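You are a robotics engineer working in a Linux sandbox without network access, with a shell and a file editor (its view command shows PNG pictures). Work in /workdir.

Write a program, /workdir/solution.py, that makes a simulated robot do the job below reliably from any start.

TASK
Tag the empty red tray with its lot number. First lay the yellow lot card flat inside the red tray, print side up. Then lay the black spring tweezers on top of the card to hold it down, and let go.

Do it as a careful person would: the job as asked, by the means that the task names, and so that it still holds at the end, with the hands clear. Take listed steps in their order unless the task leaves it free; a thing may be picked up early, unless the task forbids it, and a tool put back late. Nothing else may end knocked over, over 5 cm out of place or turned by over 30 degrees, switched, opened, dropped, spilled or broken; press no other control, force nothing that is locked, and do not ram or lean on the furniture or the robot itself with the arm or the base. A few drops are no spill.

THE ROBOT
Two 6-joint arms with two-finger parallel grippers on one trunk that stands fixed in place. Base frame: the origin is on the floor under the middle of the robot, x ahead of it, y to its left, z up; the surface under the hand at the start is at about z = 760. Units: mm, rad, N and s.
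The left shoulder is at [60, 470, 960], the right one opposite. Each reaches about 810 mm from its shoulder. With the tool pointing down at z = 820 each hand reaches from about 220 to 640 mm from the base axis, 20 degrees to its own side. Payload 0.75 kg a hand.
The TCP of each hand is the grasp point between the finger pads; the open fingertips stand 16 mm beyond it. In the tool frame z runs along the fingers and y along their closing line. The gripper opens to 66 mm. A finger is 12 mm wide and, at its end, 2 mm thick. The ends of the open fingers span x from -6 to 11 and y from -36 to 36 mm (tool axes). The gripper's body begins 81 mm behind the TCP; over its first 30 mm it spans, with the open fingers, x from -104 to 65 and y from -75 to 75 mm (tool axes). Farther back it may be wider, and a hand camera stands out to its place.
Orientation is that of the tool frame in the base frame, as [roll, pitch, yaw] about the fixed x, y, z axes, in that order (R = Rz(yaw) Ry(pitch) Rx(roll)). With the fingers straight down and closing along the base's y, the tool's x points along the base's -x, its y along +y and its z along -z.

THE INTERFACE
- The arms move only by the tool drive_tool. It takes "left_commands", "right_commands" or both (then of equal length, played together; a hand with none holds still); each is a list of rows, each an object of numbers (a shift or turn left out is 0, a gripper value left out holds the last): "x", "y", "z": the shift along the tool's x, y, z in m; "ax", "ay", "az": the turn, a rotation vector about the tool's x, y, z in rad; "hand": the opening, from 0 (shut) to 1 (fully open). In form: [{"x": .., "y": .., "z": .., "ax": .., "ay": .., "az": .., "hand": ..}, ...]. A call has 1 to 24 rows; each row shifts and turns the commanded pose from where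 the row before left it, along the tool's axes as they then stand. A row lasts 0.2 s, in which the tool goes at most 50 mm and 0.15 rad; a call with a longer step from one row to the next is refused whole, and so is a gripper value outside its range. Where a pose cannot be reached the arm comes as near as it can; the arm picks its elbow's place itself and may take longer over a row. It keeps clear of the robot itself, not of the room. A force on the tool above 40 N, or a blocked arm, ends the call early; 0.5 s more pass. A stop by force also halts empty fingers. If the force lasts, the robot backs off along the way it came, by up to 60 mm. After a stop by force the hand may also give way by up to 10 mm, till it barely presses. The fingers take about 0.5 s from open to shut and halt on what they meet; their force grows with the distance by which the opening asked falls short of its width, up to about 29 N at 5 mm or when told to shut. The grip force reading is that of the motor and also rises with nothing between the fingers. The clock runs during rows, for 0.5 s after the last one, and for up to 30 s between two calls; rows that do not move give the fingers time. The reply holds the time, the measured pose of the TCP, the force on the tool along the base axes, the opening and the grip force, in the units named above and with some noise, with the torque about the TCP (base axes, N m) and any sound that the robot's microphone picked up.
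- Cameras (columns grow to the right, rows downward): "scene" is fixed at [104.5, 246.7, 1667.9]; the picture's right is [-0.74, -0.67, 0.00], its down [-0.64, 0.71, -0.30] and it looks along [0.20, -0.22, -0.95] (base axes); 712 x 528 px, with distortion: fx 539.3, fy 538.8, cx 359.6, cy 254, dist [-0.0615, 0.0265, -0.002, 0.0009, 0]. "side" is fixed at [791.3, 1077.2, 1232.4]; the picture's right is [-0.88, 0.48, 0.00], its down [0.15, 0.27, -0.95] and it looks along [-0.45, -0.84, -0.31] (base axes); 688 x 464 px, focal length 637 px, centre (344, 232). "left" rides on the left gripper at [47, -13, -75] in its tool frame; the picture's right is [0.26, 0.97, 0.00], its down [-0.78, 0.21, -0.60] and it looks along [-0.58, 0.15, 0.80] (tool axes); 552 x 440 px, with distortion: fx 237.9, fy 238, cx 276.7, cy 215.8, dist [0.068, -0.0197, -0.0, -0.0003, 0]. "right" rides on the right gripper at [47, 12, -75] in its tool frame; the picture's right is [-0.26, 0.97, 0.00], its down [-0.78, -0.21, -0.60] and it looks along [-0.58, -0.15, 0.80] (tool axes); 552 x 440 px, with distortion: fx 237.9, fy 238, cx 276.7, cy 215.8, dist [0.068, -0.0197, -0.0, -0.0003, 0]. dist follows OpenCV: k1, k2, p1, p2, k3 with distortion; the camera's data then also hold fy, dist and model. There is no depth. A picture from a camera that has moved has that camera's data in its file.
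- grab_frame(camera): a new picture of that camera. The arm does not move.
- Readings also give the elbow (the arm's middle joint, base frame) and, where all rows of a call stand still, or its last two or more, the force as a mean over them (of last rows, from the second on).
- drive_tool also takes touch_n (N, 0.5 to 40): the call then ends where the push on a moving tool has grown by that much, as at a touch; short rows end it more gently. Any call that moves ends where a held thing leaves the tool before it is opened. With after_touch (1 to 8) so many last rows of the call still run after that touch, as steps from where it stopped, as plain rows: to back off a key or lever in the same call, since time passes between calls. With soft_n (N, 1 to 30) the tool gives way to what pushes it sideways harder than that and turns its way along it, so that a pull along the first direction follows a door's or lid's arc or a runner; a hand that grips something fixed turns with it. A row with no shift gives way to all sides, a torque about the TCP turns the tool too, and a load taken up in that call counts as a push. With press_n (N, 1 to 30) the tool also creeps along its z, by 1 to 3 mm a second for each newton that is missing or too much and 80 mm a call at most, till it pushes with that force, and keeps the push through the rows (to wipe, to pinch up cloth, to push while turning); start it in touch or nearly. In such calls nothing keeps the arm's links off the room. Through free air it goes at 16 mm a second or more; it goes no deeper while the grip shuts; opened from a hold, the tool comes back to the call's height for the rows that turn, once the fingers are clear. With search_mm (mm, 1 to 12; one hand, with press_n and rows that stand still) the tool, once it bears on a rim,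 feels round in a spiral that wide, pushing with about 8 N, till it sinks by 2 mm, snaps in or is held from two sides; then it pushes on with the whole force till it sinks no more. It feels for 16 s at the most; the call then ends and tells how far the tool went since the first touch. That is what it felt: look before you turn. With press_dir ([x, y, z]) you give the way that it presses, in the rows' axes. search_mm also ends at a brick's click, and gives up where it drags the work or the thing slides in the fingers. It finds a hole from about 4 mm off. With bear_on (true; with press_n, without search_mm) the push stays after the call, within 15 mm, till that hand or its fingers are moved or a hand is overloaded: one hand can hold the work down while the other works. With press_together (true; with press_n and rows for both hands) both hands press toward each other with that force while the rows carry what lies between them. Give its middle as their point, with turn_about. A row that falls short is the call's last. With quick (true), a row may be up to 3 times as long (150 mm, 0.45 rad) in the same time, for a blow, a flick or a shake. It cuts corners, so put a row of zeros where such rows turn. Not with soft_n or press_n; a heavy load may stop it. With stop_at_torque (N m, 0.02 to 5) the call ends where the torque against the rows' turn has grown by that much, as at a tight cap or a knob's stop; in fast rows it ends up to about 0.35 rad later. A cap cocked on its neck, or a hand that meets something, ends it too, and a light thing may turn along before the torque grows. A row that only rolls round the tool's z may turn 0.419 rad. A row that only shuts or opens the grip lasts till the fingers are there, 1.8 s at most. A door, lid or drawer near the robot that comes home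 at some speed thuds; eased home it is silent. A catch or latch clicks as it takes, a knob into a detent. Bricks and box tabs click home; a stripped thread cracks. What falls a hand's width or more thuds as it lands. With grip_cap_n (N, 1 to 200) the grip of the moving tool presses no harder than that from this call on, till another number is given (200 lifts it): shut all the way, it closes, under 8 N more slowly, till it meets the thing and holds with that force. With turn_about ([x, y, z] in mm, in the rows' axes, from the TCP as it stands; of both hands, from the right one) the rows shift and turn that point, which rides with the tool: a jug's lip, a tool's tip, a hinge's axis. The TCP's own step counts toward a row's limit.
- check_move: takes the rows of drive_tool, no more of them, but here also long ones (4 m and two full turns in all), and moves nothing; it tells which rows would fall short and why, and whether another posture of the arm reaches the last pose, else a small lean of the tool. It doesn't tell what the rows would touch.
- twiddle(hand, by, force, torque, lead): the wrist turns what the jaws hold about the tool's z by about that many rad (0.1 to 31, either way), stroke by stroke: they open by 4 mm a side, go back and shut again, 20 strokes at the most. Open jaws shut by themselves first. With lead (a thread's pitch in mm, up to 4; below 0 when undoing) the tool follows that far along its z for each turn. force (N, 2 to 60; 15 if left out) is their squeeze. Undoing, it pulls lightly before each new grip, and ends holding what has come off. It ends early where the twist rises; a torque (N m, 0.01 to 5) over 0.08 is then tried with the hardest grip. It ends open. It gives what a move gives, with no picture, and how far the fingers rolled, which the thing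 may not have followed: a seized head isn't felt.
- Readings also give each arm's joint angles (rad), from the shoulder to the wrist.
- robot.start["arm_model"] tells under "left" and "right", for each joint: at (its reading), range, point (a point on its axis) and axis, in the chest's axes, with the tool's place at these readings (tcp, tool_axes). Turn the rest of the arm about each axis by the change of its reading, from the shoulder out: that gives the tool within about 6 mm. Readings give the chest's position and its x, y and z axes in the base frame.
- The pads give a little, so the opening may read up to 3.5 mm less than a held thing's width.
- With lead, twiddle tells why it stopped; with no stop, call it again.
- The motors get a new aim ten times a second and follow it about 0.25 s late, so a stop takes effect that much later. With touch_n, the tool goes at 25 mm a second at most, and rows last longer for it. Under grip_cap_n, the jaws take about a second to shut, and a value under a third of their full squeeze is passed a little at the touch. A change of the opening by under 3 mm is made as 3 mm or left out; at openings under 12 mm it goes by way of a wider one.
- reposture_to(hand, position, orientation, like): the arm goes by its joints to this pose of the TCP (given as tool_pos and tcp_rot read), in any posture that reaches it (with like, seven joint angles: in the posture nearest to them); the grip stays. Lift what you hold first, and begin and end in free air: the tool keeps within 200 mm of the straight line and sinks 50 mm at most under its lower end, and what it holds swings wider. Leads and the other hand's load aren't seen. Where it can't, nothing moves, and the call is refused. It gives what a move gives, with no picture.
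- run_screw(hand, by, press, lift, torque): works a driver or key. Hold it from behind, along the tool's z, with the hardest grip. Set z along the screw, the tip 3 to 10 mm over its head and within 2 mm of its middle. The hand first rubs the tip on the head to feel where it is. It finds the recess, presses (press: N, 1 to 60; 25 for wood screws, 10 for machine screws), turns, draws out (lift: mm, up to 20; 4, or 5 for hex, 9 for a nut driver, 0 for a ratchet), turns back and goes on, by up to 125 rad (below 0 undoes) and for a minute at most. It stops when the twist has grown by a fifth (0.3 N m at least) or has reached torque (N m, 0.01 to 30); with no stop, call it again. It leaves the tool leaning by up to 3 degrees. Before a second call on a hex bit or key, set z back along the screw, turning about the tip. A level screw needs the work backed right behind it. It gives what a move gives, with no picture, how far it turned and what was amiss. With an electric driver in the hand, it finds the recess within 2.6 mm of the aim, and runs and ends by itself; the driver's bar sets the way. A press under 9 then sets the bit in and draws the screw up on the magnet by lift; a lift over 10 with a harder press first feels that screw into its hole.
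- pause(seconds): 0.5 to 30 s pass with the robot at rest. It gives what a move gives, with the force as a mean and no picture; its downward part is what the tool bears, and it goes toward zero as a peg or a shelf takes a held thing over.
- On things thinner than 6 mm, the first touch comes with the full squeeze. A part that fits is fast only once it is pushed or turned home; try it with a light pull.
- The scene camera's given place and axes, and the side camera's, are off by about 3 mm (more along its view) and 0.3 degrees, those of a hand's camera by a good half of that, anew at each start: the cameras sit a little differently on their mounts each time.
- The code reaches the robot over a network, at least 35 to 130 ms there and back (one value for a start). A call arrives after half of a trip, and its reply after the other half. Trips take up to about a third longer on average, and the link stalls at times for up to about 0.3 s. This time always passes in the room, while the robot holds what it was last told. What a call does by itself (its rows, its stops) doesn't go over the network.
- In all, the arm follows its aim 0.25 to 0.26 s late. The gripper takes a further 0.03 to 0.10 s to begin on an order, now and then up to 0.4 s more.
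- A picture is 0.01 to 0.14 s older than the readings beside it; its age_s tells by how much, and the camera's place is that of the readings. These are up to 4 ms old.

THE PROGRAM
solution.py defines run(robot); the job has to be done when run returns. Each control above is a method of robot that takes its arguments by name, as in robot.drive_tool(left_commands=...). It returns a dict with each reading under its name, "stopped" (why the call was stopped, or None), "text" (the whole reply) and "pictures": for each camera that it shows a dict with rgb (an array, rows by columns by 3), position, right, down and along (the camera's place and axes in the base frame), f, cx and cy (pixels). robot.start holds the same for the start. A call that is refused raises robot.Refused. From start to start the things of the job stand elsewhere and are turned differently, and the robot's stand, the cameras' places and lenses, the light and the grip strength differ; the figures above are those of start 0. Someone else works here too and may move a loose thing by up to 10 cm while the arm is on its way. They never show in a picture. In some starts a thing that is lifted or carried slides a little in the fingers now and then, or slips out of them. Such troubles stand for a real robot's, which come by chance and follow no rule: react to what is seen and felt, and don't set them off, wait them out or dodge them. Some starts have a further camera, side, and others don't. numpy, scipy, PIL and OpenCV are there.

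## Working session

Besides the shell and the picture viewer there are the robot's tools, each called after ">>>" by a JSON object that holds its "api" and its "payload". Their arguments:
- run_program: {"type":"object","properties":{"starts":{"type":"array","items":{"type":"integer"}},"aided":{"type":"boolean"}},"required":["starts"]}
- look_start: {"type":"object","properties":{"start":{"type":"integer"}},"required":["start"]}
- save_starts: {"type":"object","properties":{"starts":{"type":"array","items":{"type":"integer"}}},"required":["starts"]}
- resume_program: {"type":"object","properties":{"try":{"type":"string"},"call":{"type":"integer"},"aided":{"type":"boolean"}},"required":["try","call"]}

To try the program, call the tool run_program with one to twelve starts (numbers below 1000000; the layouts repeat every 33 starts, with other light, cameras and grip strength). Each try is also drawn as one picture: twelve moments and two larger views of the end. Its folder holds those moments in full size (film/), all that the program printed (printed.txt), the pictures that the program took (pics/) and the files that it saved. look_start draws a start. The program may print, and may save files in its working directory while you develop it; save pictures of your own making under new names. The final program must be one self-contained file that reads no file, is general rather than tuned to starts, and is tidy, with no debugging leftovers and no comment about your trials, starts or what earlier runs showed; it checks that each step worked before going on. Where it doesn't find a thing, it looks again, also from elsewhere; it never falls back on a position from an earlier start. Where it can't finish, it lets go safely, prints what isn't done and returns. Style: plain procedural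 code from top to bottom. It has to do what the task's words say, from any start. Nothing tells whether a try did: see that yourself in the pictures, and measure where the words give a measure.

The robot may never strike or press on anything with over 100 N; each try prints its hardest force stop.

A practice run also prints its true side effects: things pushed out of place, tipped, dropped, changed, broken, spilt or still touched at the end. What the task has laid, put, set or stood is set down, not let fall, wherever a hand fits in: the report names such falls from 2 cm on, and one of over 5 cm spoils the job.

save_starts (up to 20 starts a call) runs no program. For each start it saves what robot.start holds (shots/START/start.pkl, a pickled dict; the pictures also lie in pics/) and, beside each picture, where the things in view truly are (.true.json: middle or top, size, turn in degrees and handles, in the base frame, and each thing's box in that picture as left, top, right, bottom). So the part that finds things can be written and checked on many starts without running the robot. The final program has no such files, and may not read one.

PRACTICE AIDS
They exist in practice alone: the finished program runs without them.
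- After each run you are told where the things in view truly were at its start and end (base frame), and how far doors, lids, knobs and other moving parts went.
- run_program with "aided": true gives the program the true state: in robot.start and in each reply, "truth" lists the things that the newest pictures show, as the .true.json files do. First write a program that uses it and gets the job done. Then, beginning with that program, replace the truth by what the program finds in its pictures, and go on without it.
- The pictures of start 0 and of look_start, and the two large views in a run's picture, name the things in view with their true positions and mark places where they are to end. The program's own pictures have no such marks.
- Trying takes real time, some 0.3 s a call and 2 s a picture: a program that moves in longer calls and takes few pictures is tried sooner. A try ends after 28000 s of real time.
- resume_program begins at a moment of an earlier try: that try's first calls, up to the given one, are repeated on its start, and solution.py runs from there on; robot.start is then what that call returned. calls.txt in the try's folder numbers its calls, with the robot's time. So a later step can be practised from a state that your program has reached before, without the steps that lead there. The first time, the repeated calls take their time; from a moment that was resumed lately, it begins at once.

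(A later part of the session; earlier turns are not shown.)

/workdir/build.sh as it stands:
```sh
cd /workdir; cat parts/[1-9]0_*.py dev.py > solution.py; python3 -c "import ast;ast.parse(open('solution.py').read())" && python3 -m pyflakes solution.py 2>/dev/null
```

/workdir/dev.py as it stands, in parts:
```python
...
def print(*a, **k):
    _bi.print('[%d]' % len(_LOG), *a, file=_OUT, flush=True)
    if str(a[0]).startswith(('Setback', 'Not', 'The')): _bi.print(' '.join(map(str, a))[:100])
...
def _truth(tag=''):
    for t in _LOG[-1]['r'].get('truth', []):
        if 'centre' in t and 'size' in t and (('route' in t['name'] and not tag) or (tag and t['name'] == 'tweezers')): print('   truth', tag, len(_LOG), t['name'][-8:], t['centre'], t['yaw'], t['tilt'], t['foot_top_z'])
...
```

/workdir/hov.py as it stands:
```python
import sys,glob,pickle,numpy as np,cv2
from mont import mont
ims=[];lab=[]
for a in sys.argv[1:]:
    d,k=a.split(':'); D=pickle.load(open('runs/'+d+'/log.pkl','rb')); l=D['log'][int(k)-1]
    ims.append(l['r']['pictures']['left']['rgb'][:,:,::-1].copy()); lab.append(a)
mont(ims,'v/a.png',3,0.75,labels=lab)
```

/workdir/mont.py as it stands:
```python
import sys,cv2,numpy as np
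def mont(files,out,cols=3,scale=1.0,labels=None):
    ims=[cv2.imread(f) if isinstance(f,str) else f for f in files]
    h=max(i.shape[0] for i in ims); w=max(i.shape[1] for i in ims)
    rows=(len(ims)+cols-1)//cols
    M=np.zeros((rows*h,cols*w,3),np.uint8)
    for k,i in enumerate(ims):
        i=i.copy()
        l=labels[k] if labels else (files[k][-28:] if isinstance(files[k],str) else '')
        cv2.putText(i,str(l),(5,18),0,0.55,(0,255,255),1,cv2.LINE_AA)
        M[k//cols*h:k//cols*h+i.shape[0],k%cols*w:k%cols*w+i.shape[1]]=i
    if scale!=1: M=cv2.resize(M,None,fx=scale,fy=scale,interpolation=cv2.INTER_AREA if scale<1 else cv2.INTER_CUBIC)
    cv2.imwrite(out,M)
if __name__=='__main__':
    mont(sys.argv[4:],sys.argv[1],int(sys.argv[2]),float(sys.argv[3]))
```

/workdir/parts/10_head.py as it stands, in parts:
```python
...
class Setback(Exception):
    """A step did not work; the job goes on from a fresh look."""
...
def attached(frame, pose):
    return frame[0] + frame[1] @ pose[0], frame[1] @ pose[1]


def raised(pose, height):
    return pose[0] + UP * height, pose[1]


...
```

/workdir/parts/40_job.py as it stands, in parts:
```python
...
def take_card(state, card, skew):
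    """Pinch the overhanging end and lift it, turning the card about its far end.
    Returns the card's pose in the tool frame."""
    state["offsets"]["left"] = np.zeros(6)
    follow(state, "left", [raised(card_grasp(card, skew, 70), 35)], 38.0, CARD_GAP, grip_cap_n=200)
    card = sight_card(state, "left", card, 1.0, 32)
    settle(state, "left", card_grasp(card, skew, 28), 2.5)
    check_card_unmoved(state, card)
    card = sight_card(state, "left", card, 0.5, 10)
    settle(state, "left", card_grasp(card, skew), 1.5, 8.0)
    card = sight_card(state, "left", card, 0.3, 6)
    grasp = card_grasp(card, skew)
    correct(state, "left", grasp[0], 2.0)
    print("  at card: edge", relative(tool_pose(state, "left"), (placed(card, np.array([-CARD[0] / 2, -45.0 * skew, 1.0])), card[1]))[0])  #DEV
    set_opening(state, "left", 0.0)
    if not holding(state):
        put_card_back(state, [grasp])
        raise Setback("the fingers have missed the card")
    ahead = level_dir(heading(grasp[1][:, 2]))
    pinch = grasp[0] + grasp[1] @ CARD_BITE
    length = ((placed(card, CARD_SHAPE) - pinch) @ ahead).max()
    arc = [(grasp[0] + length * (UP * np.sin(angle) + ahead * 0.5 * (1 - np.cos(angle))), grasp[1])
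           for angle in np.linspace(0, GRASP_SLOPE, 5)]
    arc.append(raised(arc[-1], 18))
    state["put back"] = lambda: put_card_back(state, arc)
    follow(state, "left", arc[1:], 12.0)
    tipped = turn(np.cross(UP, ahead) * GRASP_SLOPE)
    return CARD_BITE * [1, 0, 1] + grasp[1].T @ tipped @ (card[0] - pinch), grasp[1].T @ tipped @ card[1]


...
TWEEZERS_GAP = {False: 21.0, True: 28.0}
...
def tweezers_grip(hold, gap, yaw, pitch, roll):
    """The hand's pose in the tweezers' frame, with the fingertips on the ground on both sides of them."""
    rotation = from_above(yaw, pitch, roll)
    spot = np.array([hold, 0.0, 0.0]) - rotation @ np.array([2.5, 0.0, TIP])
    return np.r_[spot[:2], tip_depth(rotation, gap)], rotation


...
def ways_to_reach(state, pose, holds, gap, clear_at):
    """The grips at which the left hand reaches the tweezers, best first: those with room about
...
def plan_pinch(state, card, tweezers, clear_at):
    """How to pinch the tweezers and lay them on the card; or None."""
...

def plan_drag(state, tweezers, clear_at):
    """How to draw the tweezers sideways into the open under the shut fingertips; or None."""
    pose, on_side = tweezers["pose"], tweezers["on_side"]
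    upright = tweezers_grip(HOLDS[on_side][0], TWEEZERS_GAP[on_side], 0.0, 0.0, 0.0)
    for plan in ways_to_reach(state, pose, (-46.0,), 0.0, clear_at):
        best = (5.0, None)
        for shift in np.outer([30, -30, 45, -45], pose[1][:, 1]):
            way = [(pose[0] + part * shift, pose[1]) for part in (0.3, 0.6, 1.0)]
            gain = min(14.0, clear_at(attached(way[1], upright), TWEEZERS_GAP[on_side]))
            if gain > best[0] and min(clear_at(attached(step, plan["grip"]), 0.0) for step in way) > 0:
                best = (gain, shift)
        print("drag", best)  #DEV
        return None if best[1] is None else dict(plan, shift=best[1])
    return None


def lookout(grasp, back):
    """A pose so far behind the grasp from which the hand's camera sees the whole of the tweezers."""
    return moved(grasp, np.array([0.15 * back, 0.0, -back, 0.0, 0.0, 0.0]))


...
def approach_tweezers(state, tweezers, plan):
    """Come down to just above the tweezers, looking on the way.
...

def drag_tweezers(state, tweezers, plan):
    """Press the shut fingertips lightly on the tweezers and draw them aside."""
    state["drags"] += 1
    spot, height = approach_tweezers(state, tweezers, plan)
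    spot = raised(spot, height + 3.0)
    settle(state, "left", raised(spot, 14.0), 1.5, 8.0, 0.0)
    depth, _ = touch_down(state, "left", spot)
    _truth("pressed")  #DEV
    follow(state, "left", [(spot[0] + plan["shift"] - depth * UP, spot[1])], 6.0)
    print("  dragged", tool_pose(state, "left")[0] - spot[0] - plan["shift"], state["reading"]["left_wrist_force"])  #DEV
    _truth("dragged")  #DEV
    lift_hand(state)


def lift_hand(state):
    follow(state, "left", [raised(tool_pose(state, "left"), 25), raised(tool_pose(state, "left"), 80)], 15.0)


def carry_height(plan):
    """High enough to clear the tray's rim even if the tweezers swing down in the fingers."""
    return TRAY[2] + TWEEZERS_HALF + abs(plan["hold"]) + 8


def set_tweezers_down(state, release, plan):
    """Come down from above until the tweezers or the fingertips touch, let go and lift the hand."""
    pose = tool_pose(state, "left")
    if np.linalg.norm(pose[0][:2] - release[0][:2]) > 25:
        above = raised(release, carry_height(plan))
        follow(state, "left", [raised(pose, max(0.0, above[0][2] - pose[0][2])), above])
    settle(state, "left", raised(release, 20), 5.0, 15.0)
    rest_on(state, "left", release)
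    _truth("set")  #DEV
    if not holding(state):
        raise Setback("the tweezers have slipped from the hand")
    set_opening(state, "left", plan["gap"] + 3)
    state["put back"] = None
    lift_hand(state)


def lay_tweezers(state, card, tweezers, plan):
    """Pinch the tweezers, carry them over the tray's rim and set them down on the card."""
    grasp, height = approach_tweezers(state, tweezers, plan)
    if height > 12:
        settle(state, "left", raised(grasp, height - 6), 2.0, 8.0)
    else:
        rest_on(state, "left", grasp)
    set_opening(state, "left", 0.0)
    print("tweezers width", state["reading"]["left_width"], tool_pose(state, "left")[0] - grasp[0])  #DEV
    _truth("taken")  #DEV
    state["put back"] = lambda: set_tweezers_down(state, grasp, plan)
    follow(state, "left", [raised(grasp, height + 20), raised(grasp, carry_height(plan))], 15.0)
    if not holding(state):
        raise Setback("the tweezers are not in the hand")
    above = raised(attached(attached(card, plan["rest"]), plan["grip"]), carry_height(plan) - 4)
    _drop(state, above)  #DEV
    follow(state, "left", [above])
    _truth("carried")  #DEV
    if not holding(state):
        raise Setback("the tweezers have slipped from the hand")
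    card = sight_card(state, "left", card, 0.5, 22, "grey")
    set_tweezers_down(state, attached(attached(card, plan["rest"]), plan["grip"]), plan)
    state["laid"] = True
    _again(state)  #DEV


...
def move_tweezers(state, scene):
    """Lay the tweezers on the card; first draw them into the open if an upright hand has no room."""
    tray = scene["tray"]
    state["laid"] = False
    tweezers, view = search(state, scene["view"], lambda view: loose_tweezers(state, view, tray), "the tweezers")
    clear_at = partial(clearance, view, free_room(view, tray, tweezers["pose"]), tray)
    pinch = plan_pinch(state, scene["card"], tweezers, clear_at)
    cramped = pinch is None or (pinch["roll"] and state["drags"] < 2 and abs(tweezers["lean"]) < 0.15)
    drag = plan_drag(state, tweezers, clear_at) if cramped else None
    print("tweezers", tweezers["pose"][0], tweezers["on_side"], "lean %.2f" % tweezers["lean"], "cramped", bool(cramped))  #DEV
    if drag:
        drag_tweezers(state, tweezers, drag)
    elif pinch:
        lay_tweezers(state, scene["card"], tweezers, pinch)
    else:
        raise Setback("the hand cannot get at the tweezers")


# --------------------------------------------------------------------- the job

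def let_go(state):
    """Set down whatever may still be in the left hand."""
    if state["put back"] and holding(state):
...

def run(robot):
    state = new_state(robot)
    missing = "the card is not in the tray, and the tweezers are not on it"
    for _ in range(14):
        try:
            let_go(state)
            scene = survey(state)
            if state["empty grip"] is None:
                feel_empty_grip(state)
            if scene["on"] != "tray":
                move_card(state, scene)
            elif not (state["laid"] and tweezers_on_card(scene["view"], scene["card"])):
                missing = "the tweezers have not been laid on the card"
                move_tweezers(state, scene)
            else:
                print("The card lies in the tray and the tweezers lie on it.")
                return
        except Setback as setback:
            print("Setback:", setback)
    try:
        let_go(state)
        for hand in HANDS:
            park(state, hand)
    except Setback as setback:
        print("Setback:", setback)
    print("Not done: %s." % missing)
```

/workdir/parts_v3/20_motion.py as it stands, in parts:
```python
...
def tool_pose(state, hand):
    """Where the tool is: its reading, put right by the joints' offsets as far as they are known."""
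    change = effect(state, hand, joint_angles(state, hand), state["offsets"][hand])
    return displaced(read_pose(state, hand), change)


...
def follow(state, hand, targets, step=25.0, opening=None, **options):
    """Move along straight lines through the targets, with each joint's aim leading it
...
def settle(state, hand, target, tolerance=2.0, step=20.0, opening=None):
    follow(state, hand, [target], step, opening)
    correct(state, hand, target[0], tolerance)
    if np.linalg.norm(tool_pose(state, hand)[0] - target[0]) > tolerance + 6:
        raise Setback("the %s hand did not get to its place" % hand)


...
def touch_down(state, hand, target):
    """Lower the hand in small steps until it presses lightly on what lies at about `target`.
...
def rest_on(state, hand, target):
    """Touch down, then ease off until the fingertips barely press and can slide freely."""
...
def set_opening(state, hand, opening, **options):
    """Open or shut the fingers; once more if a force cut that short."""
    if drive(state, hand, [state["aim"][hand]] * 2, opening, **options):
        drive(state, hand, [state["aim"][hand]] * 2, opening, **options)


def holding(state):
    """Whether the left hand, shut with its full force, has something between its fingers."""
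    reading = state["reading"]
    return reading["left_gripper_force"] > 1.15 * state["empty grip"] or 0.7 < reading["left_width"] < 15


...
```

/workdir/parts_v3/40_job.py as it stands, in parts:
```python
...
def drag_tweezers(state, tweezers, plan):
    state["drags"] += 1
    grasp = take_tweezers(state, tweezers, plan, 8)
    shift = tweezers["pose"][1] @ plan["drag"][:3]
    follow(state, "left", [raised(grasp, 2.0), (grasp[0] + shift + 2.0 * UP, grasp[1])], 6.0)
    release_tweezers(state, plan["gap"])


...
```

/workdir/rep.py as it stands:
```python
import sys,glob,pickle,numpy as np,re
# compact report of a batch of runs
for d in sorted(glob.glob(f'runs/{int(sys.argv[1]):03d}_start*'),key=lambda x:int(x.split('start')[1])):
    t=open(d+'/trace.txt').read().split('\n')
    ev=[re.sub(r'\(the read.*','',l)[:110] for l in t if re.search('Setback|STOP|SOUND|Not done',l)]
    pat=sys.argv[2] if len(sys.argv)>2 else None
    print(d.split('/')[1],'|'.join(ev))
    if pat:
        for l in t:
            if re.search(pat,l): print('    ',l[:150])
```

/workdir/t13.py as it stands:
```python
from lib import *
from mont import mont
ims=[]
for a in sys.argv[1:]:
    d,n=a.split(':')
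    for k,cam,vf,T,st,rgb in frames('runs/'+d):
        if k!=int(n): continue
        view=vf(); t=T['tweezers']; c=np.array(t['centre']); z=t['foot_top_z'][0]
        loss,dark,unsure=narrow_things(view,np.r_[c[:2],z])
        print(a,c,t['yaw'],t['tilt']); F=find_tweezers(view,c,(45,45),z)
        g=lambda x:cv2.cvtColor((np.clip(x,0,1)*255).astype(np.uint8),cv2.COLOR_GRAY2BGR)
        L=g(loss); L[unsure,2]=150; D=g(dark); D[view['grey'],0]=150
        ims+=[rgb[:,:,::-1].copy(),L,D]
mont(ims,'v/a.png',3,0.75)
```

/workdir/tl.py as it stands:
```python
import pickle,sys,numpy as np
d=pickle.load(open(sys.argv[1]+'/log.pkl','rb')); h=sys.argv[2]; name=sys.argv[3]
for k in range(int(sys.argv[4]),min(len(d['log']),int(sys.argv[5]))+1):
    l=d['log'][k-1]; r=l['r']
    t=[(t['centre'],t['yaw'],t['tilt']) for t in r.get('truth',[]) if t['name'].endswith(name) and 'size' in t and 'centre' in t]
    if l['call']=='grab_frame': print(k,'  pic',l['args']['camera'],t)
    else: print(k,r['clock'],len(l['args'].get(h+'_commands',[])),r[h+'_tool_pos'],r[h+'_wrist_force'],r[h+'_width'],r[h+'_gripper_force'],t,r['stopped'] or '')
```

```bash
cd /workdir && export OMP_NUM_THREADS=1 OPENBLAS_NUM_THREADS=1; f(){ grep -v "correct\|laying\|ute card\|sight\|tweezers?\|survey" runs/$1/trace.txt | cut -c1-130; }; f 019_start31 | sed -n 6,75p; python3 rep.py 19 "truth (pressed|dragged|taken)"
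```

```text
[17] lay -75 [345.12  87.44 760.  ] share 0.93
[26] way 4.1 clear 5.3 gap 21 hold 0 [  0.   0. -18.]
[26] way 0.3 clear 9.4 gap 0 hold -46 [0. 0. 0.]
[26] drag (13.0, array([ 0.19, 45.  ,  0.  ]))
[26] tweezers [390.49 233.21 760.  ] False lean -0.00 cramped True
[28]   tweezers found 110.0 [ 2.61 -1.43  0.  ] 0.9999602298117606 False lean -0.00
[30]   tweezers seen [0.69 0.61 0.  ] likeness 0.98 lean -0.00
[32]   tweezers seen [0.12 0.04 0.  ] likeness 0.97 lean -0.01
[35]   touch 2.0 [-0.53 -0.15 -1.01] 6.1 [0.2, -1.6, 6.3]
[36]   touch 5.0 [-0.27 -0.71 -2.48] 6.1 [2.3, -3.0, 11.0]
[36]    truth pressed 36 tweezers [392.0, 239.0, 761.0] 0.0 1 [760.0, 763.0]
[37]   dragged [ 0.18 -1.24 -2.36] [12.7, -9.9, -8.5]
[37]    truth dragged 37 tweezers [392.0, 239.0, 761.0] 0.0 0 [760.0, 762.0]
[41] way 4.1 clear 5.0 gap 21 hold 0 [  0.   0. -18.]
[41] way 0.3 clear 9.1 gap 0 hold -46 [0. 0. 0.]
[41] drag (12.770985711439394, array([ 0.12, 45.  ,  0.  ]))
[41] tweezers [390.72 233.03 760.  ] False lean 0.00 cramped True
[43]   tweezers found 110.0 [ 3.2  -1.34  0.  ] 0.9999470239233612 False lean -0.01
[45]   tweezers seen [0.52 0.42 0.  ] likeness 0.98 lean -0.00
[47]   tweezers seen [-0.09  0.12  0.  ] likeness 0.98 lean -0.01
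[52]   touch 2.0 [-0.76 -2.86  0.39] 6.7 [-8.0, 5.7, 6.0]
[53]   touch 5.0 [ 0.94 -1.95 -1.31] 6.7 [-1.5, -0.6, 6.1]
[54]   touch 8.0 [ 1.15 -1.83 -2.3 ] 6.7 [-3.6, -0.1, 11.7]
[54]    truth pressed 54 tweezers [393.0, 239.0, 761.0] 0.0 2 [760.0, 763.0]
[55]   dragged [ 0.62 -1.44 -4.2 ] [8.1, -6.9, -9.4]
[55]    truth dragged 55 tweezers [393.0, 239.0, 761.0] 0.0 0 [760.0, 762.0]
[59] way 4.1 clear 5.1 gap 21 hold 0 [  0.   0. -18.]
[59] tweezers [390.92 233.13 760.  ] False lean -0.00 cramped False
[61]   tweezers found 110.0 [ 3.77 -0.08  0.  ] 0.9999909038713879 False lean 0.00
[64]   tweezers seen [-0.01  0.12  0.  ] likeness 0.98 lean 0.00
[68]   tweezers seen [-1.74  0.37  0.  ] likeness 0.98 lean -0.01
[70]   touch 2.0 [-1.59 -1.52 -0.22] 5.9 [4.3, -2.5, 7.1]
[71]   touch 5.0 [-1.25 -2.38 -1.23] 5.9 [-14.6, 7.2, 10.8]
[72]   ease [-0.54 -2.77 -1.12] [-11.6, 5.7, 5.3]
[73] tweezers width 7.5 [-0.14 -3.17 -1.02]
[73]    truth taken 73 tweezers [392.0, 239.0, 762.0] 5.0 14 [760.0, 765.0]
[75]    truth carried 75 tweezers [363.0, 68.0, 877.0] -63.0 72 [870.0, 883.0]
[79]   touch 2.0 [-1.06  0.79 -2.27] 6.8 [2.1, -2.4, 5.4]
[80]   touch 5.0 [-0.04  0.99 -3.16] 6.8 [-0.6, 0.3, 6.9]
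[81]   touch 8.0 [-0.24  1.   -3.97] 6.8 [-8.1, 12.4, 10.6]
[82]   ease [-0.24  0.9  -3.46] [-3.6, 5.7, 8.7]
[82]    truth set 82 tweezers [360.0, 68.0, 771.0] -67.0 72 [766.0, 776.0]
[86] way 0.1 clear 24.3 gap 21 hold 0 [180.   0.   0.]
[86] tweezers [377.44  79.41 765.  ] False lean -0.00 cramped False
[88]   tweezers found 110.0 [-21.37   1.17   0.  ] -0.999815573919285 False lean 0.00
[90]   tweezers seen [-11.36  11.04   0.  ] likeness 0.82 lean -0.32
[90] Setback: the tweezers are no longer where they were
[92] way 0.1 clear 24.5 gap 21 hold 0 [180.   0.   0.]
[92] tweezers [377.23  79.8  765.  ] False lean 0.00 cramped False
[94]   tweezers found 110.0 [ 58.02 -39.64   0.  ] 0.9809564182653107 False lean -0.54
[97]   tweezers seen [32.18 -5.37  0.  ] likeness 0.83 lean -0.60
[102]   tweezers seen [ 11.77 -10.25   0.  ] likeness 0.85 lean -0.28
[102] Setback: the tweezers are no longer where they were
[104] way 0.1 clear 24.5 gap 21 hold 0 [180.   0.   0.]
[104] tweezers [377.25  79.58 765.  ] False lean -0.00 cramped False
[106]   tweezers found 110.0 [-21.89   1.28   0.  ] -0.9999111705369588 False lean 0.00
[108]   tweezers seen [-29.5    5.37   0.  ] likeness 0.85 lean 0.48
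[110]   tweezers seen [-15.9   10.49   0.  ] likeness 0.83 lean 0.10
[110] Setback: the tweezers are no longer where they were
[112] way 0.1 clear 24.5 gap 21 hold 0 [180.   0.   0.]
[112] tweezers [377.22  79.69 765.  ] False lean 0.00 cramped False
[116]   tweezers found 80.0 [ 50.97 -31.73   0.  ] -0.9997013803818057 False lean 0.60
[118]   tweezers seen [-26.02   6.31   0.  ] likeness 0.82 lean 0.60
[122]   tweezers seen [-12.07  10.69   0.  ] likeness 0.74 lean 0.34
[122] Setback: the tweezers are no longer where they were
[124] way 0.1 clear 24.4 gap 21 hold 0 [180.   0.   0.]
[124] tweezers [377.44  79.31 765.  ] False lean 0.00 cramped False
[130]   tweezers found 150.0 [-21.51   1.06   0.  ] -0.9999638821952973 False lean -0.00
[132]   tweezers seen [-38.22   8.08   0.  ] likeness 0.82 lean -0.18
[134]   tweezers seen [-18.89   8.55   0.  ] likeness 0.86 lean 0.05
019_start1 
     [37]    truth taken 37 tweezers [468.0, 348.0, 763.0] 122.0 2 [760.0, 766.0]
     [63]    truth taken 63 tweezers [355.0, 125.0, 768.0] 77.0 1 [766.0, 769.0]
019_start2 
     [37]    truth pressed 37 tweezers [352.0, 190.0, 761.0] -1.0 0 [760.0, 762.0]
     [38]    truth dragged 38 tweezers [352.0, 189.0, 761.0] -1.0 0 [760.0, 762.0]
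     [56]    truth pressed 56 tweezers [353.0, 188.0, 761.0] -1.0 0 [760.0, 762.0]
     [57]    truth dragged 57 tweezers [354.0, 188.0, 761.0] -1.0 0 [760.0, 762.0]
     [73]    truth taken 73 tweezers [352.0, 190.0, 761.0] 1.0 2 [760.0, 763.0]
     [97]    truth taken 97 tweezers [390.0, 33.0, 771.0] 83.0 90 [766.0, 777.0]
019_start11 [9] Setback: the card has been moved
     [58]    truth pressed 58 tweezers [396.0, 266.0, 761.0] 1.0 0 [760.0, 763.0]
     [59]    truth dragged 59 tweezers [396.0, 266.0, 761.0] 1.0 0 [760.0, 762.0]
     [74]    truth pressed 74 tweezers [396.0, 266.0, 761.0] 1.0 0 [760.0, 762.0]
     [75]    truth dragged 75 tweezers [397.0, 266.0, 761.0] 1.0 0 [760.0, 762.0]
     [90]    truth taken 90 tweezers [395.0, 268.0, 762.0] 2.0 7 [760.0, 764.0]
     [116]    truth taken 116 tweezers [371.0, 107.0, 768.0] -83.0 1 [766.0, 769.0]
019_start21 [9] Setback: the card has been moved
     [57]    truth pressed 57 tweezers [493.0, 324.0, 761.0] 85.0 0 [760.0, 763.0]
     [58]    truth dragged 58 tweezers [487.0, 325.0, 765.0] 82.0 90 [760.0, 770.0]
     [77]    truth taken 77 tweezers [479.0, 325.0, 765.0] 87.0 90 [759.0, 772.0]
     [102]    truth taken 102 tweezers [398.0, 66.0, 771.0] 85.0 90 [766.0, 777.0]
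019_start31 [90] Setback: the tweezers are no longer where they were|[102] Setback: the tweezers are no longer where they were|[110] Setback: the tweezers are no longer where they were|[122] Setback: the tweezers are no longer where they were|[156]   SOUND 285.8 ['heard: thud']|[164] Setback: the tweezers cannot be found|[175] Setback: the tweezers cannot be found|[186] Setback: the tweezers cannot be found|[197] Setback: the tweezers cannot be found|[208] Setback: the tweezers cannot be found|[208] Not done: the tweezers have not been laid on the card.
     [36]    truth pressed 36 tweezers [392.0, 239.0, 761.0] 0.0 1 [760.0, 763.0]
     [37]    truth dragged 37 tweezers [392.0, 239.0, 761.0] 0.0 0 [760.0, 762.0]
     [54]    truth pressed 54 tweezers [393.0, 239.0, 761.0] 0.0 2 [760.0, 763.0]
     [55]    truth dragged 55 tweezers [393.0, 239.0, 761.0] 0.0 0 [760.0, 762.0]
     [73]    truth taken 73 tweezers [392.0, 239.0, 762.0] 5.0 14 [760.0, 765.0]
     [141]    truth taken 141 tweezers [376.0, 129.0, 772.0] -39.0 63 [764.0, 779.0]
```

```bash
cd /workdir && export OMP_NUM_THREADS=1 OPENBLAS_NUM_THREADS=1; python3 tl.py runs/019_start31 left tweezers 72 91 | cut -c1-130; echo; python3 tl.py runs/019_start31 left tweezers 134 157 | cut -c1-130; python3 hov.py 019_start31:76 019_start31:88 019_start31:90 019_start31:94 019_start31:134 019_start31:144
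```

```text
72 124.0 2 [391.2, 240.1, 778.7] [-11.6, 5.7, 5.3] 21.1 0.0 [([393.0, 239.0, 761.0], 0.0, 0)] 
73 125.1 2 [391.6, 239.7, 778.8] [-7.1, 3.3, 7.8] 7.5 32.9 [([392.0, 239.0, 762.0], 5.0, 14)] 
74 127.7 10 [392.1, 245.6, 890.4] [-2.3, 0.5, -10.4] 0.0 33.0 [([391.0, 249.0, 877.0], 11.0, 70)] 
75 131.3 15 [359.8, 68.1, 891.6] [-17.4, 19.9, -3.4] 0.0 32.8 [([363.0, 68.0, 877.0], -63.0, 72)] 
76   pic left [([363.0, 68.0, 877.0], -63.0, 72)]
77 133.7 8 [359.0, 67.9, 809.3] [3.9, -5.3, 5.2] 0.0 32.9 [([362.0, 68.0, 795.0], -63.0, 71)] 
78 135.0 4 [359.4, 68.2, 795.0] [3.4, -4.5, 6.8] 0.0 33.3 [([363.0, 69.0, 780.0], -63.0, 71)] 
79 136.6 5 [359.0, 68.5, 786.3] [2.1, -2.4, 5.4] 0.0 32.7 [([362.0, 69.0, 771.0], -63.0, 71)] 
80 137.7 3 [360.0, 68.7, 785.4] [-0.6, 0.3, 6.9] 0.0 33.3 [([362.0, 69.0, 771.0], -65.0, 71)] 
81 139.1 4 [359.8, 68.7, 784.6] [-8.1, 12.4, 10.6] 0.0 33.0 [([361.0, 68.0, 770.0], -66.0, 72)] 
82 140.1 2 [359.8, 68.6, 785.1] [-3.6, 5.7, 8.7] 0.0 33.1 [([360.0, 68.0, 771.0], -67.0, 72)] 
83 141.6 2 [359.6, 67.6, 786.4] [-2.9, 2.8, 1.5] 23.7 0.0 [([369.0, 69.0, 771.0], -66.0, 44)] 
84 143.8 8 [359.9, 67.7, 864.7] [-2.5, 2.7, -10.1] 24.1 0.0 [([370.0, 70.0, 848.0], -58.0, 45)] 
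85 148.0 18 [250.1, 600.8, 1049.9] [-8.6, -6.8, -10.0] 24.1 0.0 [([249.0, 620.0, 1037.0], 19.0, 61)] 
86   pic scene [([249.0, 620.0, 1037.0], 19.0, 61)]
87 155.8 16 [374.4, 102.4, 896.1] [-13.9, 17.1, -2.3] 50.1 0.2 [([400.0, 113.0, 884.0], -48.0, 62)] 
88   pic left [([400.0, 113.0, 884.0], -48.0, 62)]
89 158.7 7 [388.1, 62.6, 848.0] [-13.2, 18.3, 0.5] 21.1 0.0 [([400.0, 67.0, 836.0], -49.0, 62)] 
90   pic left [([400.0, 67.0, 836.0], -49.0, 62)]
91 163.2 18 [249.9, 600.2, 1047.9] [-9.6, -7.4, -10.3] 21.1 0.1 [([249.0, 618.0, 1035.0], 20.0, 61)] 

134   pic left [([390.0, 111.0, 797.0], -39.0, 61)]
135 247.1 6 [378.4, 123.5, 790.4] [14.5, -16.2, -7.1] 21.1 0.1 [([386.0, 134.0, 779.0], -26.0, 62)] 
136 248.5 4 [377.5, 123.5, 783.6] [2.9, -3.3, 5.3] 21.1 0.1 [([386.0, 134.0, 772.0], -26.0, 61)] 
137 249.4 2 [377.3, 123.8, 783.3] [3.2, -2.6, 4.1] 21.1 0.0 [([385.0, 134.0, 771.0], -26.0, 61)] 
138 250.4 2 [377.1, 123.6, 782.8] [3.9, -3.4, 0.5] 21.1 0.1 [([385.0, 134.0, 771.0], -26.0, 61)] 
139 251.3 2 [375.9, 124.9, 783.1] [1.6, -1.7, -0.4] 21.1 0.0 [([384.0, 136.0, 771.0], -26.0, 62)] 
140 252.3 2 [375.5, 125.7, 782.8] [2.8, -2.1, -2.5] 21.1 0.0 [([383.0, 136.0, 771.0], -26.0, 62)] 
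141 253.5 2 [375.2, 125.8, 782.8] [3.9, -4.1, 0.7] 3.4 32.9 [([376.0, 129.0, 772.0], -39.0, 63)] 
142 256.0 10 [380.4, 124.2, 892.9] [-2.0, 1.5, -10.8] 3.4 32.2 [([381.0, 127.0, 882.0], -39.0, 64)] 
143 257.8 6 [362.1, 64.5, 891.4] [-13.7, 20.6, -3.6] 3.4 32.8 [([364.0, 66.0, 880.0], -62.0, 64)] 
144   pic left [([364.0, 66.0, 880.0], -62.0, 64)]
145 260.2 8 [362.2, 65.7, 805.9] [3.0, -4.9, 6.2] 3.4 33.1 [([365.0, 67.0, 795.0], -61.0, 63)] 
146 261.6 4 [363.4, 66.5, 791.3] [1.3, -2.8, 5.2] 3.4 32.8 [([366.0, 68.0, 780.0], -62.0, 64)] 
147 263.1 5 [361.6, 66.3, 784.4] [-5.9, 9.2, 8.7] 3.4 32.9 [([364.0, 68.0, 773.0], -62.0, 64)] 
148 264.5 4 [362.3, 65.9, 784.2] [-12.8, 17.3, 11.5] 3.2 33.1 [([364.0, 68.0, 773.0], -62.0, 64)] 
149 265.4 2 [362.6, 65.7, 784.3] [-8.9, 11.7, 8.3] 3.4 32.7 [([365.0, 67.0, 773.0], -62.0, 64)] 
150 266.4 2 [362.5, 65.7, 784.4] [-9.5, 11.9, 5.5] 3.4 33.6 [([365.0, 67.0, 773.0], -62.0, 64)] 
151 268.2 2 [362.3, 65.7, 784.6] [-4.4, 4.8, 1.3] 24.2 0.0 [([374.0, 72.0, 773.0], -62.0, 61)] 
152 270.3 8 [361.7, 65.4, 862.8] [-1.0, 2.0, -9.6] 24.3 0.1 [([373.0, 71.0, 852.0], -64.0, 66)] 
153 274.5 18 [252.7, 598.9, 1047.7] [-8.3, -6.9, -10.0] 24.4 0.2 [([251.0, 614.0, 1033.0], 4.0, 65)] 
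154   pic scene [([251.0, 614.0, 1033.0], 4.0, 65)]
155   pic scene [([251.0, 612.0, 1029.0], 4.0, 64)]
156 285.8 10 [326.8, 306.0, 1045.8] [-14.0, 7.9, -8.5] 66.0 0.1 [([147.0, 665.0, 1.0], 46.0, 0)] 
157   pic left [([147.0, 665.0, 1.0], 46.0, 0)]
```

View /workdir/v/a.png

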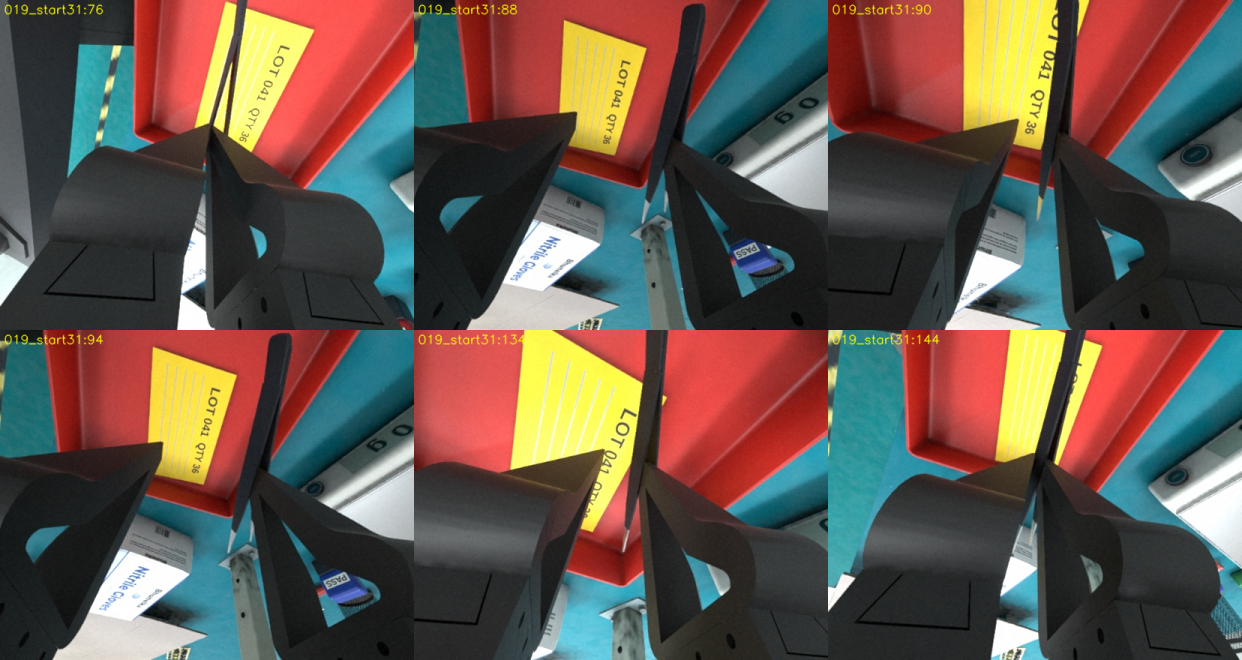

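```bash
cd /workdir && python3 - <<'E'
p='parts/40_job.py'; s=open(p).read()
a=s.index('def plan_drag'); b=s.index('def lookout')
s=s[:a]+'''def way_into_the_open(tweezers, plan, clear_at):
    """The shortest sideways shift that gives an upright hand room at the tweezers; or None."""
    pose, gap = tweezers["pose"], TWEEZERS_GAP[tweezers["on_side"]]
    upright = tweezers_grip(plan["hold"], gap, 0.0, 0.0, 0.0)
    best = (5.0, None)
    for shift in np.outer([20, -20, 30, -30, 40, -40], pose[1][:, 1]):
        way = [(pose[0] + part * shift, pose[1]) for part in (0.3, 0.6, 1.0)]
        gain = min(14.0, clear_at(attached(way[-1], upright), gap))
        if gain > best[0] and min(clear_at(attached(step, plan["grip"]), plan["gap"]) for step in way) > 0:
            best = (gain, shift)
    print("drag", best)  #DEV
    return best[1]


'''+s[b:]
a=s.index('def drag_tweezers'); b=s.index('def carry_height')
s=s[:a]+'''def pinch_tweezers(state, tweezers, plan):
    """Shut the fingers on the tweezers, lightly if the hand leans: a hard squeeze would twist them over.
    Returns the hand's pose for the grip."""
    grasp, height = approach_tweezers(state, tweezers, plan)
    if height > 12:
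        settle(state, "left", raised(grasp, height - 6), 2.0, 8.0)
    else:
        rest_on(state, "left", grasp)
    set_opening(state, "left", 0.0, grip_cap_n=8 if plan["roll"] else 200)
    print("tweezers width", state["reading"]["left_width"], tool_pose(state, "left")[0] - grasp[0])  #DEV
    _truth("taken")  #DEV
    return grasp


def release_tweezers(state, gap):
    set_opening(state, "left", gap + 3)
    state["put back"] = None
    follow(state, "left", [raised(tool_pose(state, "left"), 25), raised(tool_pose(state, "left"), 80)], 15.0)


def drag_tweezers(state, tweezers, plan, shift):
    """Draw the tweezers aside: between the fingers, or under them where there is no room for that."""
    state["drags"] += 1
    if plan["gap"]:
        start = pinch_tweezers(state, tweezers, plan)
        start = np.r_[start[0][:2], tool_pose(state, "left")[0][2] + 2.0], start[1]
    else:
        start, height = approach_tweezers(state, tweezers, plan)
        settle(state, "left", raised(start, height + 20), 1.5, 8.0, 0.0)
        start = raised(start, height + 4 - touch_down(state, "left", raised(start, height + 4))[0])
    _truth("pressed")  #DEV
    follow(state, "left", [start, (start[0] + shift, start[1])], 6.0)
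    _truth("dragged")  #DEV
    release_tweezers(state, plan["gap"])


'''+s[b:]
s=s.replace('''    set_opening(state, "left", plan["gap"] + 3)
    state["put back"] = None
    lift_hand(state)
''','''    release_tweezers(state, plan["gap"])
''')
a=s.index('    grasp, height = approach_tweezers(state, tweezers, plan)',s.index('def lay_tweezers')); b=s.index('    if not holding(state):',a)
s=s[:a]+'''    grasp = pinch_tweezers(state, tweezers, plan)
    state["put back"] = lambda: set_tweezers_down(state, grasp, plan)
    follow(state, "left", [raised(grasp, carry_height(plan))], 15.0)
'''+s[b:]
a=s.index('    pinch = plan_pinch(state, scene'); b=s.index('# --------------------------------------------------------------------- the job')
s=s[:a]+'''    pinch = plan_pinch(state, scene["card"], tweezers, clear_at)
    plan = pinch or next(ways_to_reach(state, tweezers["pose"], (-22.0, 0.0), 0.0, clear_at), None)
    if plan is None:
        raise Setback("the hand cannot get at the tweezers")
    cramped = not pinch or (pinch["roll"] and state["drags"] < 4 and abs(tweezers["lean"]) < 0.15)
    shift = way_into_the_open(tweezers, plan, clear_at) if cramped else None
    print("tweezers", tweezers["pose"][0], tweezers["on_side"], "lean %.2f like %.2f" % (tweezers["lean"], tweezers["likeness"]), "cramped", bool(cramped))  #DEV
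    if shift is not None:
        drag_tweezers(state, tweezers, plan, shift)
    elif pinch:
        lay_tweezers(state, scene["card"], tweezers, pinch)
    else:
        raise Setback("the tweezers cannot be drawn into the open")


'''+s[b:]
open(p,'w').write(s)
p='dev.py'; s=open(p).read()
s=s.replace("def run(robot):\n","def run(robot):\n    print('start keys', 'arm_model' in robot.start)\n")
open(p,'w').write(s)
E
sh build.sh; sed -n 54,58p runs/017_start50/calls.txt | cut -c1-150
```

```text
54 88.1 s drive_tool
55 91.9 s drive_tool
56 91.9 s grab_frame
57 94.7 s grab_frame
58 100.2 s drive_tool
```

>>> {"api": "resume_program", "payload": {"try": "017_start50", "call": 55, "aided": true}}

```text
start 50: the program ran to its end; ended at 621 s after 164 calls; force stops 0; side effects: reject tray was pushed out of place; picture: runs/020_start50/film.png
truly, at the start (base frame, mm): lot 041 route card middle [420.0, -83.0, 827.0], turned -90.0 degrees; red reject tray top [368.0, 157.0, 764.0], turned 6.0 degrees; tweezers middle [442.0, 360.0, 761.0], turned 25.0 degrees; bench lamp switch middle [542.0, -30.0, 1090.0], turned to 12.0 degrees (shut -12.0, open 12.0); tweezer leg middle [439.0, 358.0, 770.0], turned to 10.6 degrees (shut 11.0, open 0.0); box of nitrile gloves middle [420.0, -143.0, 793.0], turned -90.0 degrees; tare key middle [528.0, 160.0, 786.0], slid to -0.0 (shut 0.0, open 2.0); bench scale middle [650.0, 240.0, 786.0], turned -90.0 degrees; red reject tray middle [368.0, 157.0, 780.0], turned 6.0 degrees; pass stamp middle [720.0, 70.0, 795.0], turned -90.0 degrees; reject stamp middle [720.0, -10.0, 795.0], turned -90.0 degrees
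truly, at the end (base frame, mm): lot 041 route card middle [397.0, 38.0, 765.0], turned -72.0 degrees; red reject tray top [387.0, 55.0, 764.0], turned 17.0 degrees; tweezers middle [389.0, 167.0, 761.0], turned 17.0 degrees; plastic separator sheet middle [430.0, -551.0, 800.0], turned -90.0 degrees; cardboard cover sheet middle [469.0, -532.0, 803.0], turned -90.0 degrees
truly, parts that move: bench lamp switch turns from -12 (shut) to 12 (open) degrees: 12 at the start, 12 to 12 on the way, 12 at the end; tweezer leg turns from 11 (shut) to 0 (open) degrees: 10.6 at the start, 10.6 to 10.7 on the way, 10.6 at the end; tare key slides from 0 (shut) to 2 (open) mm: -0 at the start, -0 to -0 on the way, -0 at the end
Setback: the tweezers are not where they seemed to be
Setback: the tweezers cannot be drawn into the open
Setback: the tweezers are not where they seemed to be
Setback: the tweezers cannot be found
Setback: the tweezers cannot be found
Setback: the tweezers cannot be found
Setback: the tweezers cannot be found
Setback: the tweezers cannot be found
Setback: the tweezers cannot be found
Setback: the tweezers cannot be found
Setback: the tweezers cannot be found
Setback: the tweezers cannot be found
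Setback: the tweezers cannot be found
Setback: the tweezers cannot be drawn into the open
Not done: the tweezers have not been laid on the card.
```

```bash
cd /workdir && export OMP_NUM_THREADS=1 OPENBLAS_NUM_THREADS=1; grep -v "correct\|laying\|ute card\|sight" runs/020_start50/trace.txt | cut -c1-130 | head -50; ls runs/020_start50/pics | head -20 | tr '\n' ' '
```

```text
[0] start keys True
[1] survey tray [390.3   52.44 760.  ] 17 card [399.49  34.28 764.22] room 11.8 share 1.00
[2] empty grip 22.4 0.0
[2]    tweezers? [421.  40. 765.] score 0.17 [0.48 0.45 0.33 0.19] lean 0.00
[2]    tweezers? [471. -22. 765.] score 0.15 [0.44 0.45 0.33 0.23] lean 0.00
[3]    tweezers? [421.  40. 765.] score 0.16 [0.46 0.43 0.33 0.21] lean 0.00
[3]    tweezers? [469. -22. 765.] score 0.15 [0.43 0.44 0.5  0.22] lean 0.00
[9]    tweezers? [355. -98. 765.] score 0.15 [0.75 0.65 0.68 0.74] lean -0.00
[9] way 23.3 clear 3.3 gap 21 hold -35 [180.  14.  18.]
[9] way 24.9 clear 3.4 gap 21 hold -35 [180.  14.  26.]
[9] drag (11.698284099597743, array([-39.96,   1.75,   0.  ]))
[9] tweezers [357.62 -70.13 760.  ] False lean -0.00 like 0.75 cramped True
[11]    tweezers? [380.62 -39.13 765.  ] score 0.15 [0.68 0.74 0.66 0.52] lean 0.01
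[13]    tweezers? [380.62 -41.13 765.  ] score 0.17 [0.6  0.68 0.66 0.51] lean 0.00
[15]    tweezers? [402.62 -33.13 765.  ] score 0.16 [0.67 0.72 0.68 0.53] lean 0.00
[15] Setback: the tweezers are not where they seemed to be
[17] survey tray [390.28  52.48 760.  ] 17 card [399.48  34.31 764.2 ] room 11.9 share 1.00
[17]    tweezers? [421.  40. 765.] score 0.16 [0.45 0.43 0.33 0.21] lean -0.00
[17]    tweezers? [469. -22. 765.] score 0.15 [0.43 0.44 0.59 0.23] lean -0.00
[18]    tweezers? [421.  40. 765.] score 0.16 [0.46 0.44 0.33 0.21] lean 0.00
[18]    tweezers? [469. -22. 765.] score 0.15 [0.44 0.45 0.51 0.24] lean -0.01
[27]    tweezers? [315. -26. 765.] score 0.18 [0.48 0.48 0.61 0.61] lean -0.01
[27]    tweezers? [287.  56. 765.] score 0.17 [0.46 0.43 0.6  0.54] lean 0.13
[27] way 19.6 clear -2.0 gap 0 hold -22 [  0.   0. -26.]
[27] drag (5.0, None)
[27] tweezers [305.03 -14.97 765.  ] True lean -0.01 like 0.61 cramped True
[27] Setback: the tweezers cannot be drawn into the open
[28] survey tray [390.29  52.45 760.  ] 17 card [399.52  34.33 764.6 ] room 11.8 share 1.00
[28]    tweezers? [421.  40. 765.] score 0.17 [0.47 0.44 0.34 0.18] lean -0.00
[28]    tweezers? [469. -22. 765.] score 0.15 [0.42 0.44 0.38 0.25] lean -0.00
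[29]    tweezers? [421.  40. 765.] score 0.17 [0.47 0.44 0.33 0.21] lean 0.00
[29]    tweezers? [469. -22. 765.] score 0.15 [0.43 0.45 0.53 0.21] lean -0.01
[38]    tweezers? [317. -30. 765.] score 0.16 [0.44 0.46 0.6  0.46] lean 0.01
[38] way 15.2 clear 0.2 gap 0 hold -22 [180.   0. -26.]
[38] drag (5.188523881158417, array([35.98, 17.47, -0.  ]))
[38] tweezers [306.26 -14.58 765.  ] True lean 0.01 like 0.60 cramped True
[42]    tweezers? [319.26 -43.58 770.  ] score 0.16 [0.53 0.64 0.51 0.54] lean 0.00
[42] Setback: the tweezers are not where they seemed to be
[44] survey tray [390.3   52.44 760.  ] 17 card [399.49  34.29 764.21] room 11.9 share 1.00
[44]    tweezers? [421.  40. 765.] score 0.17 [0.47 0.44 0.33 0.21] lean 0.00
[44]    tweezers? [469. -22. 765.] score 0.15 [0.43 0.44 0.48 0.23] lean -0.00
[45]    tweezers? [421.  40. 765.] score 0.16 [0.46 0.44 0.33 0.21] lean 0.00
[45]    tweezers? [469. -22. 765.] score 0.15 [0.44 0.45 0.53 0.22] lean -0.00
[54]    tweezers? [317. -30. 765.] score 0.19 [0.49 0.51 0.65 0.63] lean 0.02
[54]    tweezers? [287.  56. 765.] score 0.15 [0.44 0.39 0.57 0.54] lean 0.03
[54] Setback: the tweezers cannot be found
[55] survey tray [390.29  52.45 760.  ] 17 card [399.48  34.28 764.19] room 11.9 share 1.00
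[55]    tweezers? [421.  40. 765.] score 0.16 [0.46 0.44 0.33 0.22] lean 0.00
[55]    tweezers? [469. -22. 765.] score 0.15 [0.43 0.44 0.45 0.23] lean -0.00
[56]    tweezers? [421.  40. 765.] score 0.16 [0.46 0.43 0.33 0.21] lean -0.00
072_scene.json 072_scene.png 074_scene.json 074_scene.png 077_left.json 077_left.png 081_left.json 081_left.png 085_left.json 085_left.png 087_left.json 087_left.png 089_left.json 089_left.png 092_scene.json 092_scene.png 093_scene.json 093_scene.png 095_left.json 095_left.png 
```

```bash
cd /workdir && export OMP_NUM_THREADS=1 OPENBLAS_NUM_THREADS=1; python3 t13.py 020_start50:3 020_start50:5 020_start50:8 020_start50:9 2>&1 | tail; cat > v13.txt
```

```text
020_start50:3 [389. 167. 761.] 17.0 0
020_start50:5 [389. 167. 761.] 17.0 0
020_start50:8 [389. 167. 761.] 17.0 0
```

```bash
cd /workdir && python3 - <<'E'
import pickle
D=pickle.load(open('runs/020_start50/log.pkl','rb'))
print([(k,l['args']['camera'],[t['name'] for t in l['r'].get('truth',[]) if t['name']=='tweezers'][:1]) for k,l in enumerate(D['log'][:30],1) if l['call']=='grab_frame'])
E
```

```text
[(1, 'scene', ['tweezers']), (3, 'scene', ['tweezers']), (5, 'left', ['tweezers']), (8, 'left', ['tweezers']), (11, 'left', ['tweezers']), (13, 'left', ['tweezers']), (15, 'left', ['tweezers']), (17, 'scene', ['tweezers']), (18, 'scene', ['tweezers']), (20, 'left', ['tweezers']), (23, 'left', ['tweezers']), (26, 'right', ['tweezers']), (28, 'scene', ['tweezers']), (29, 'scene', ['tweezers'])]
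```

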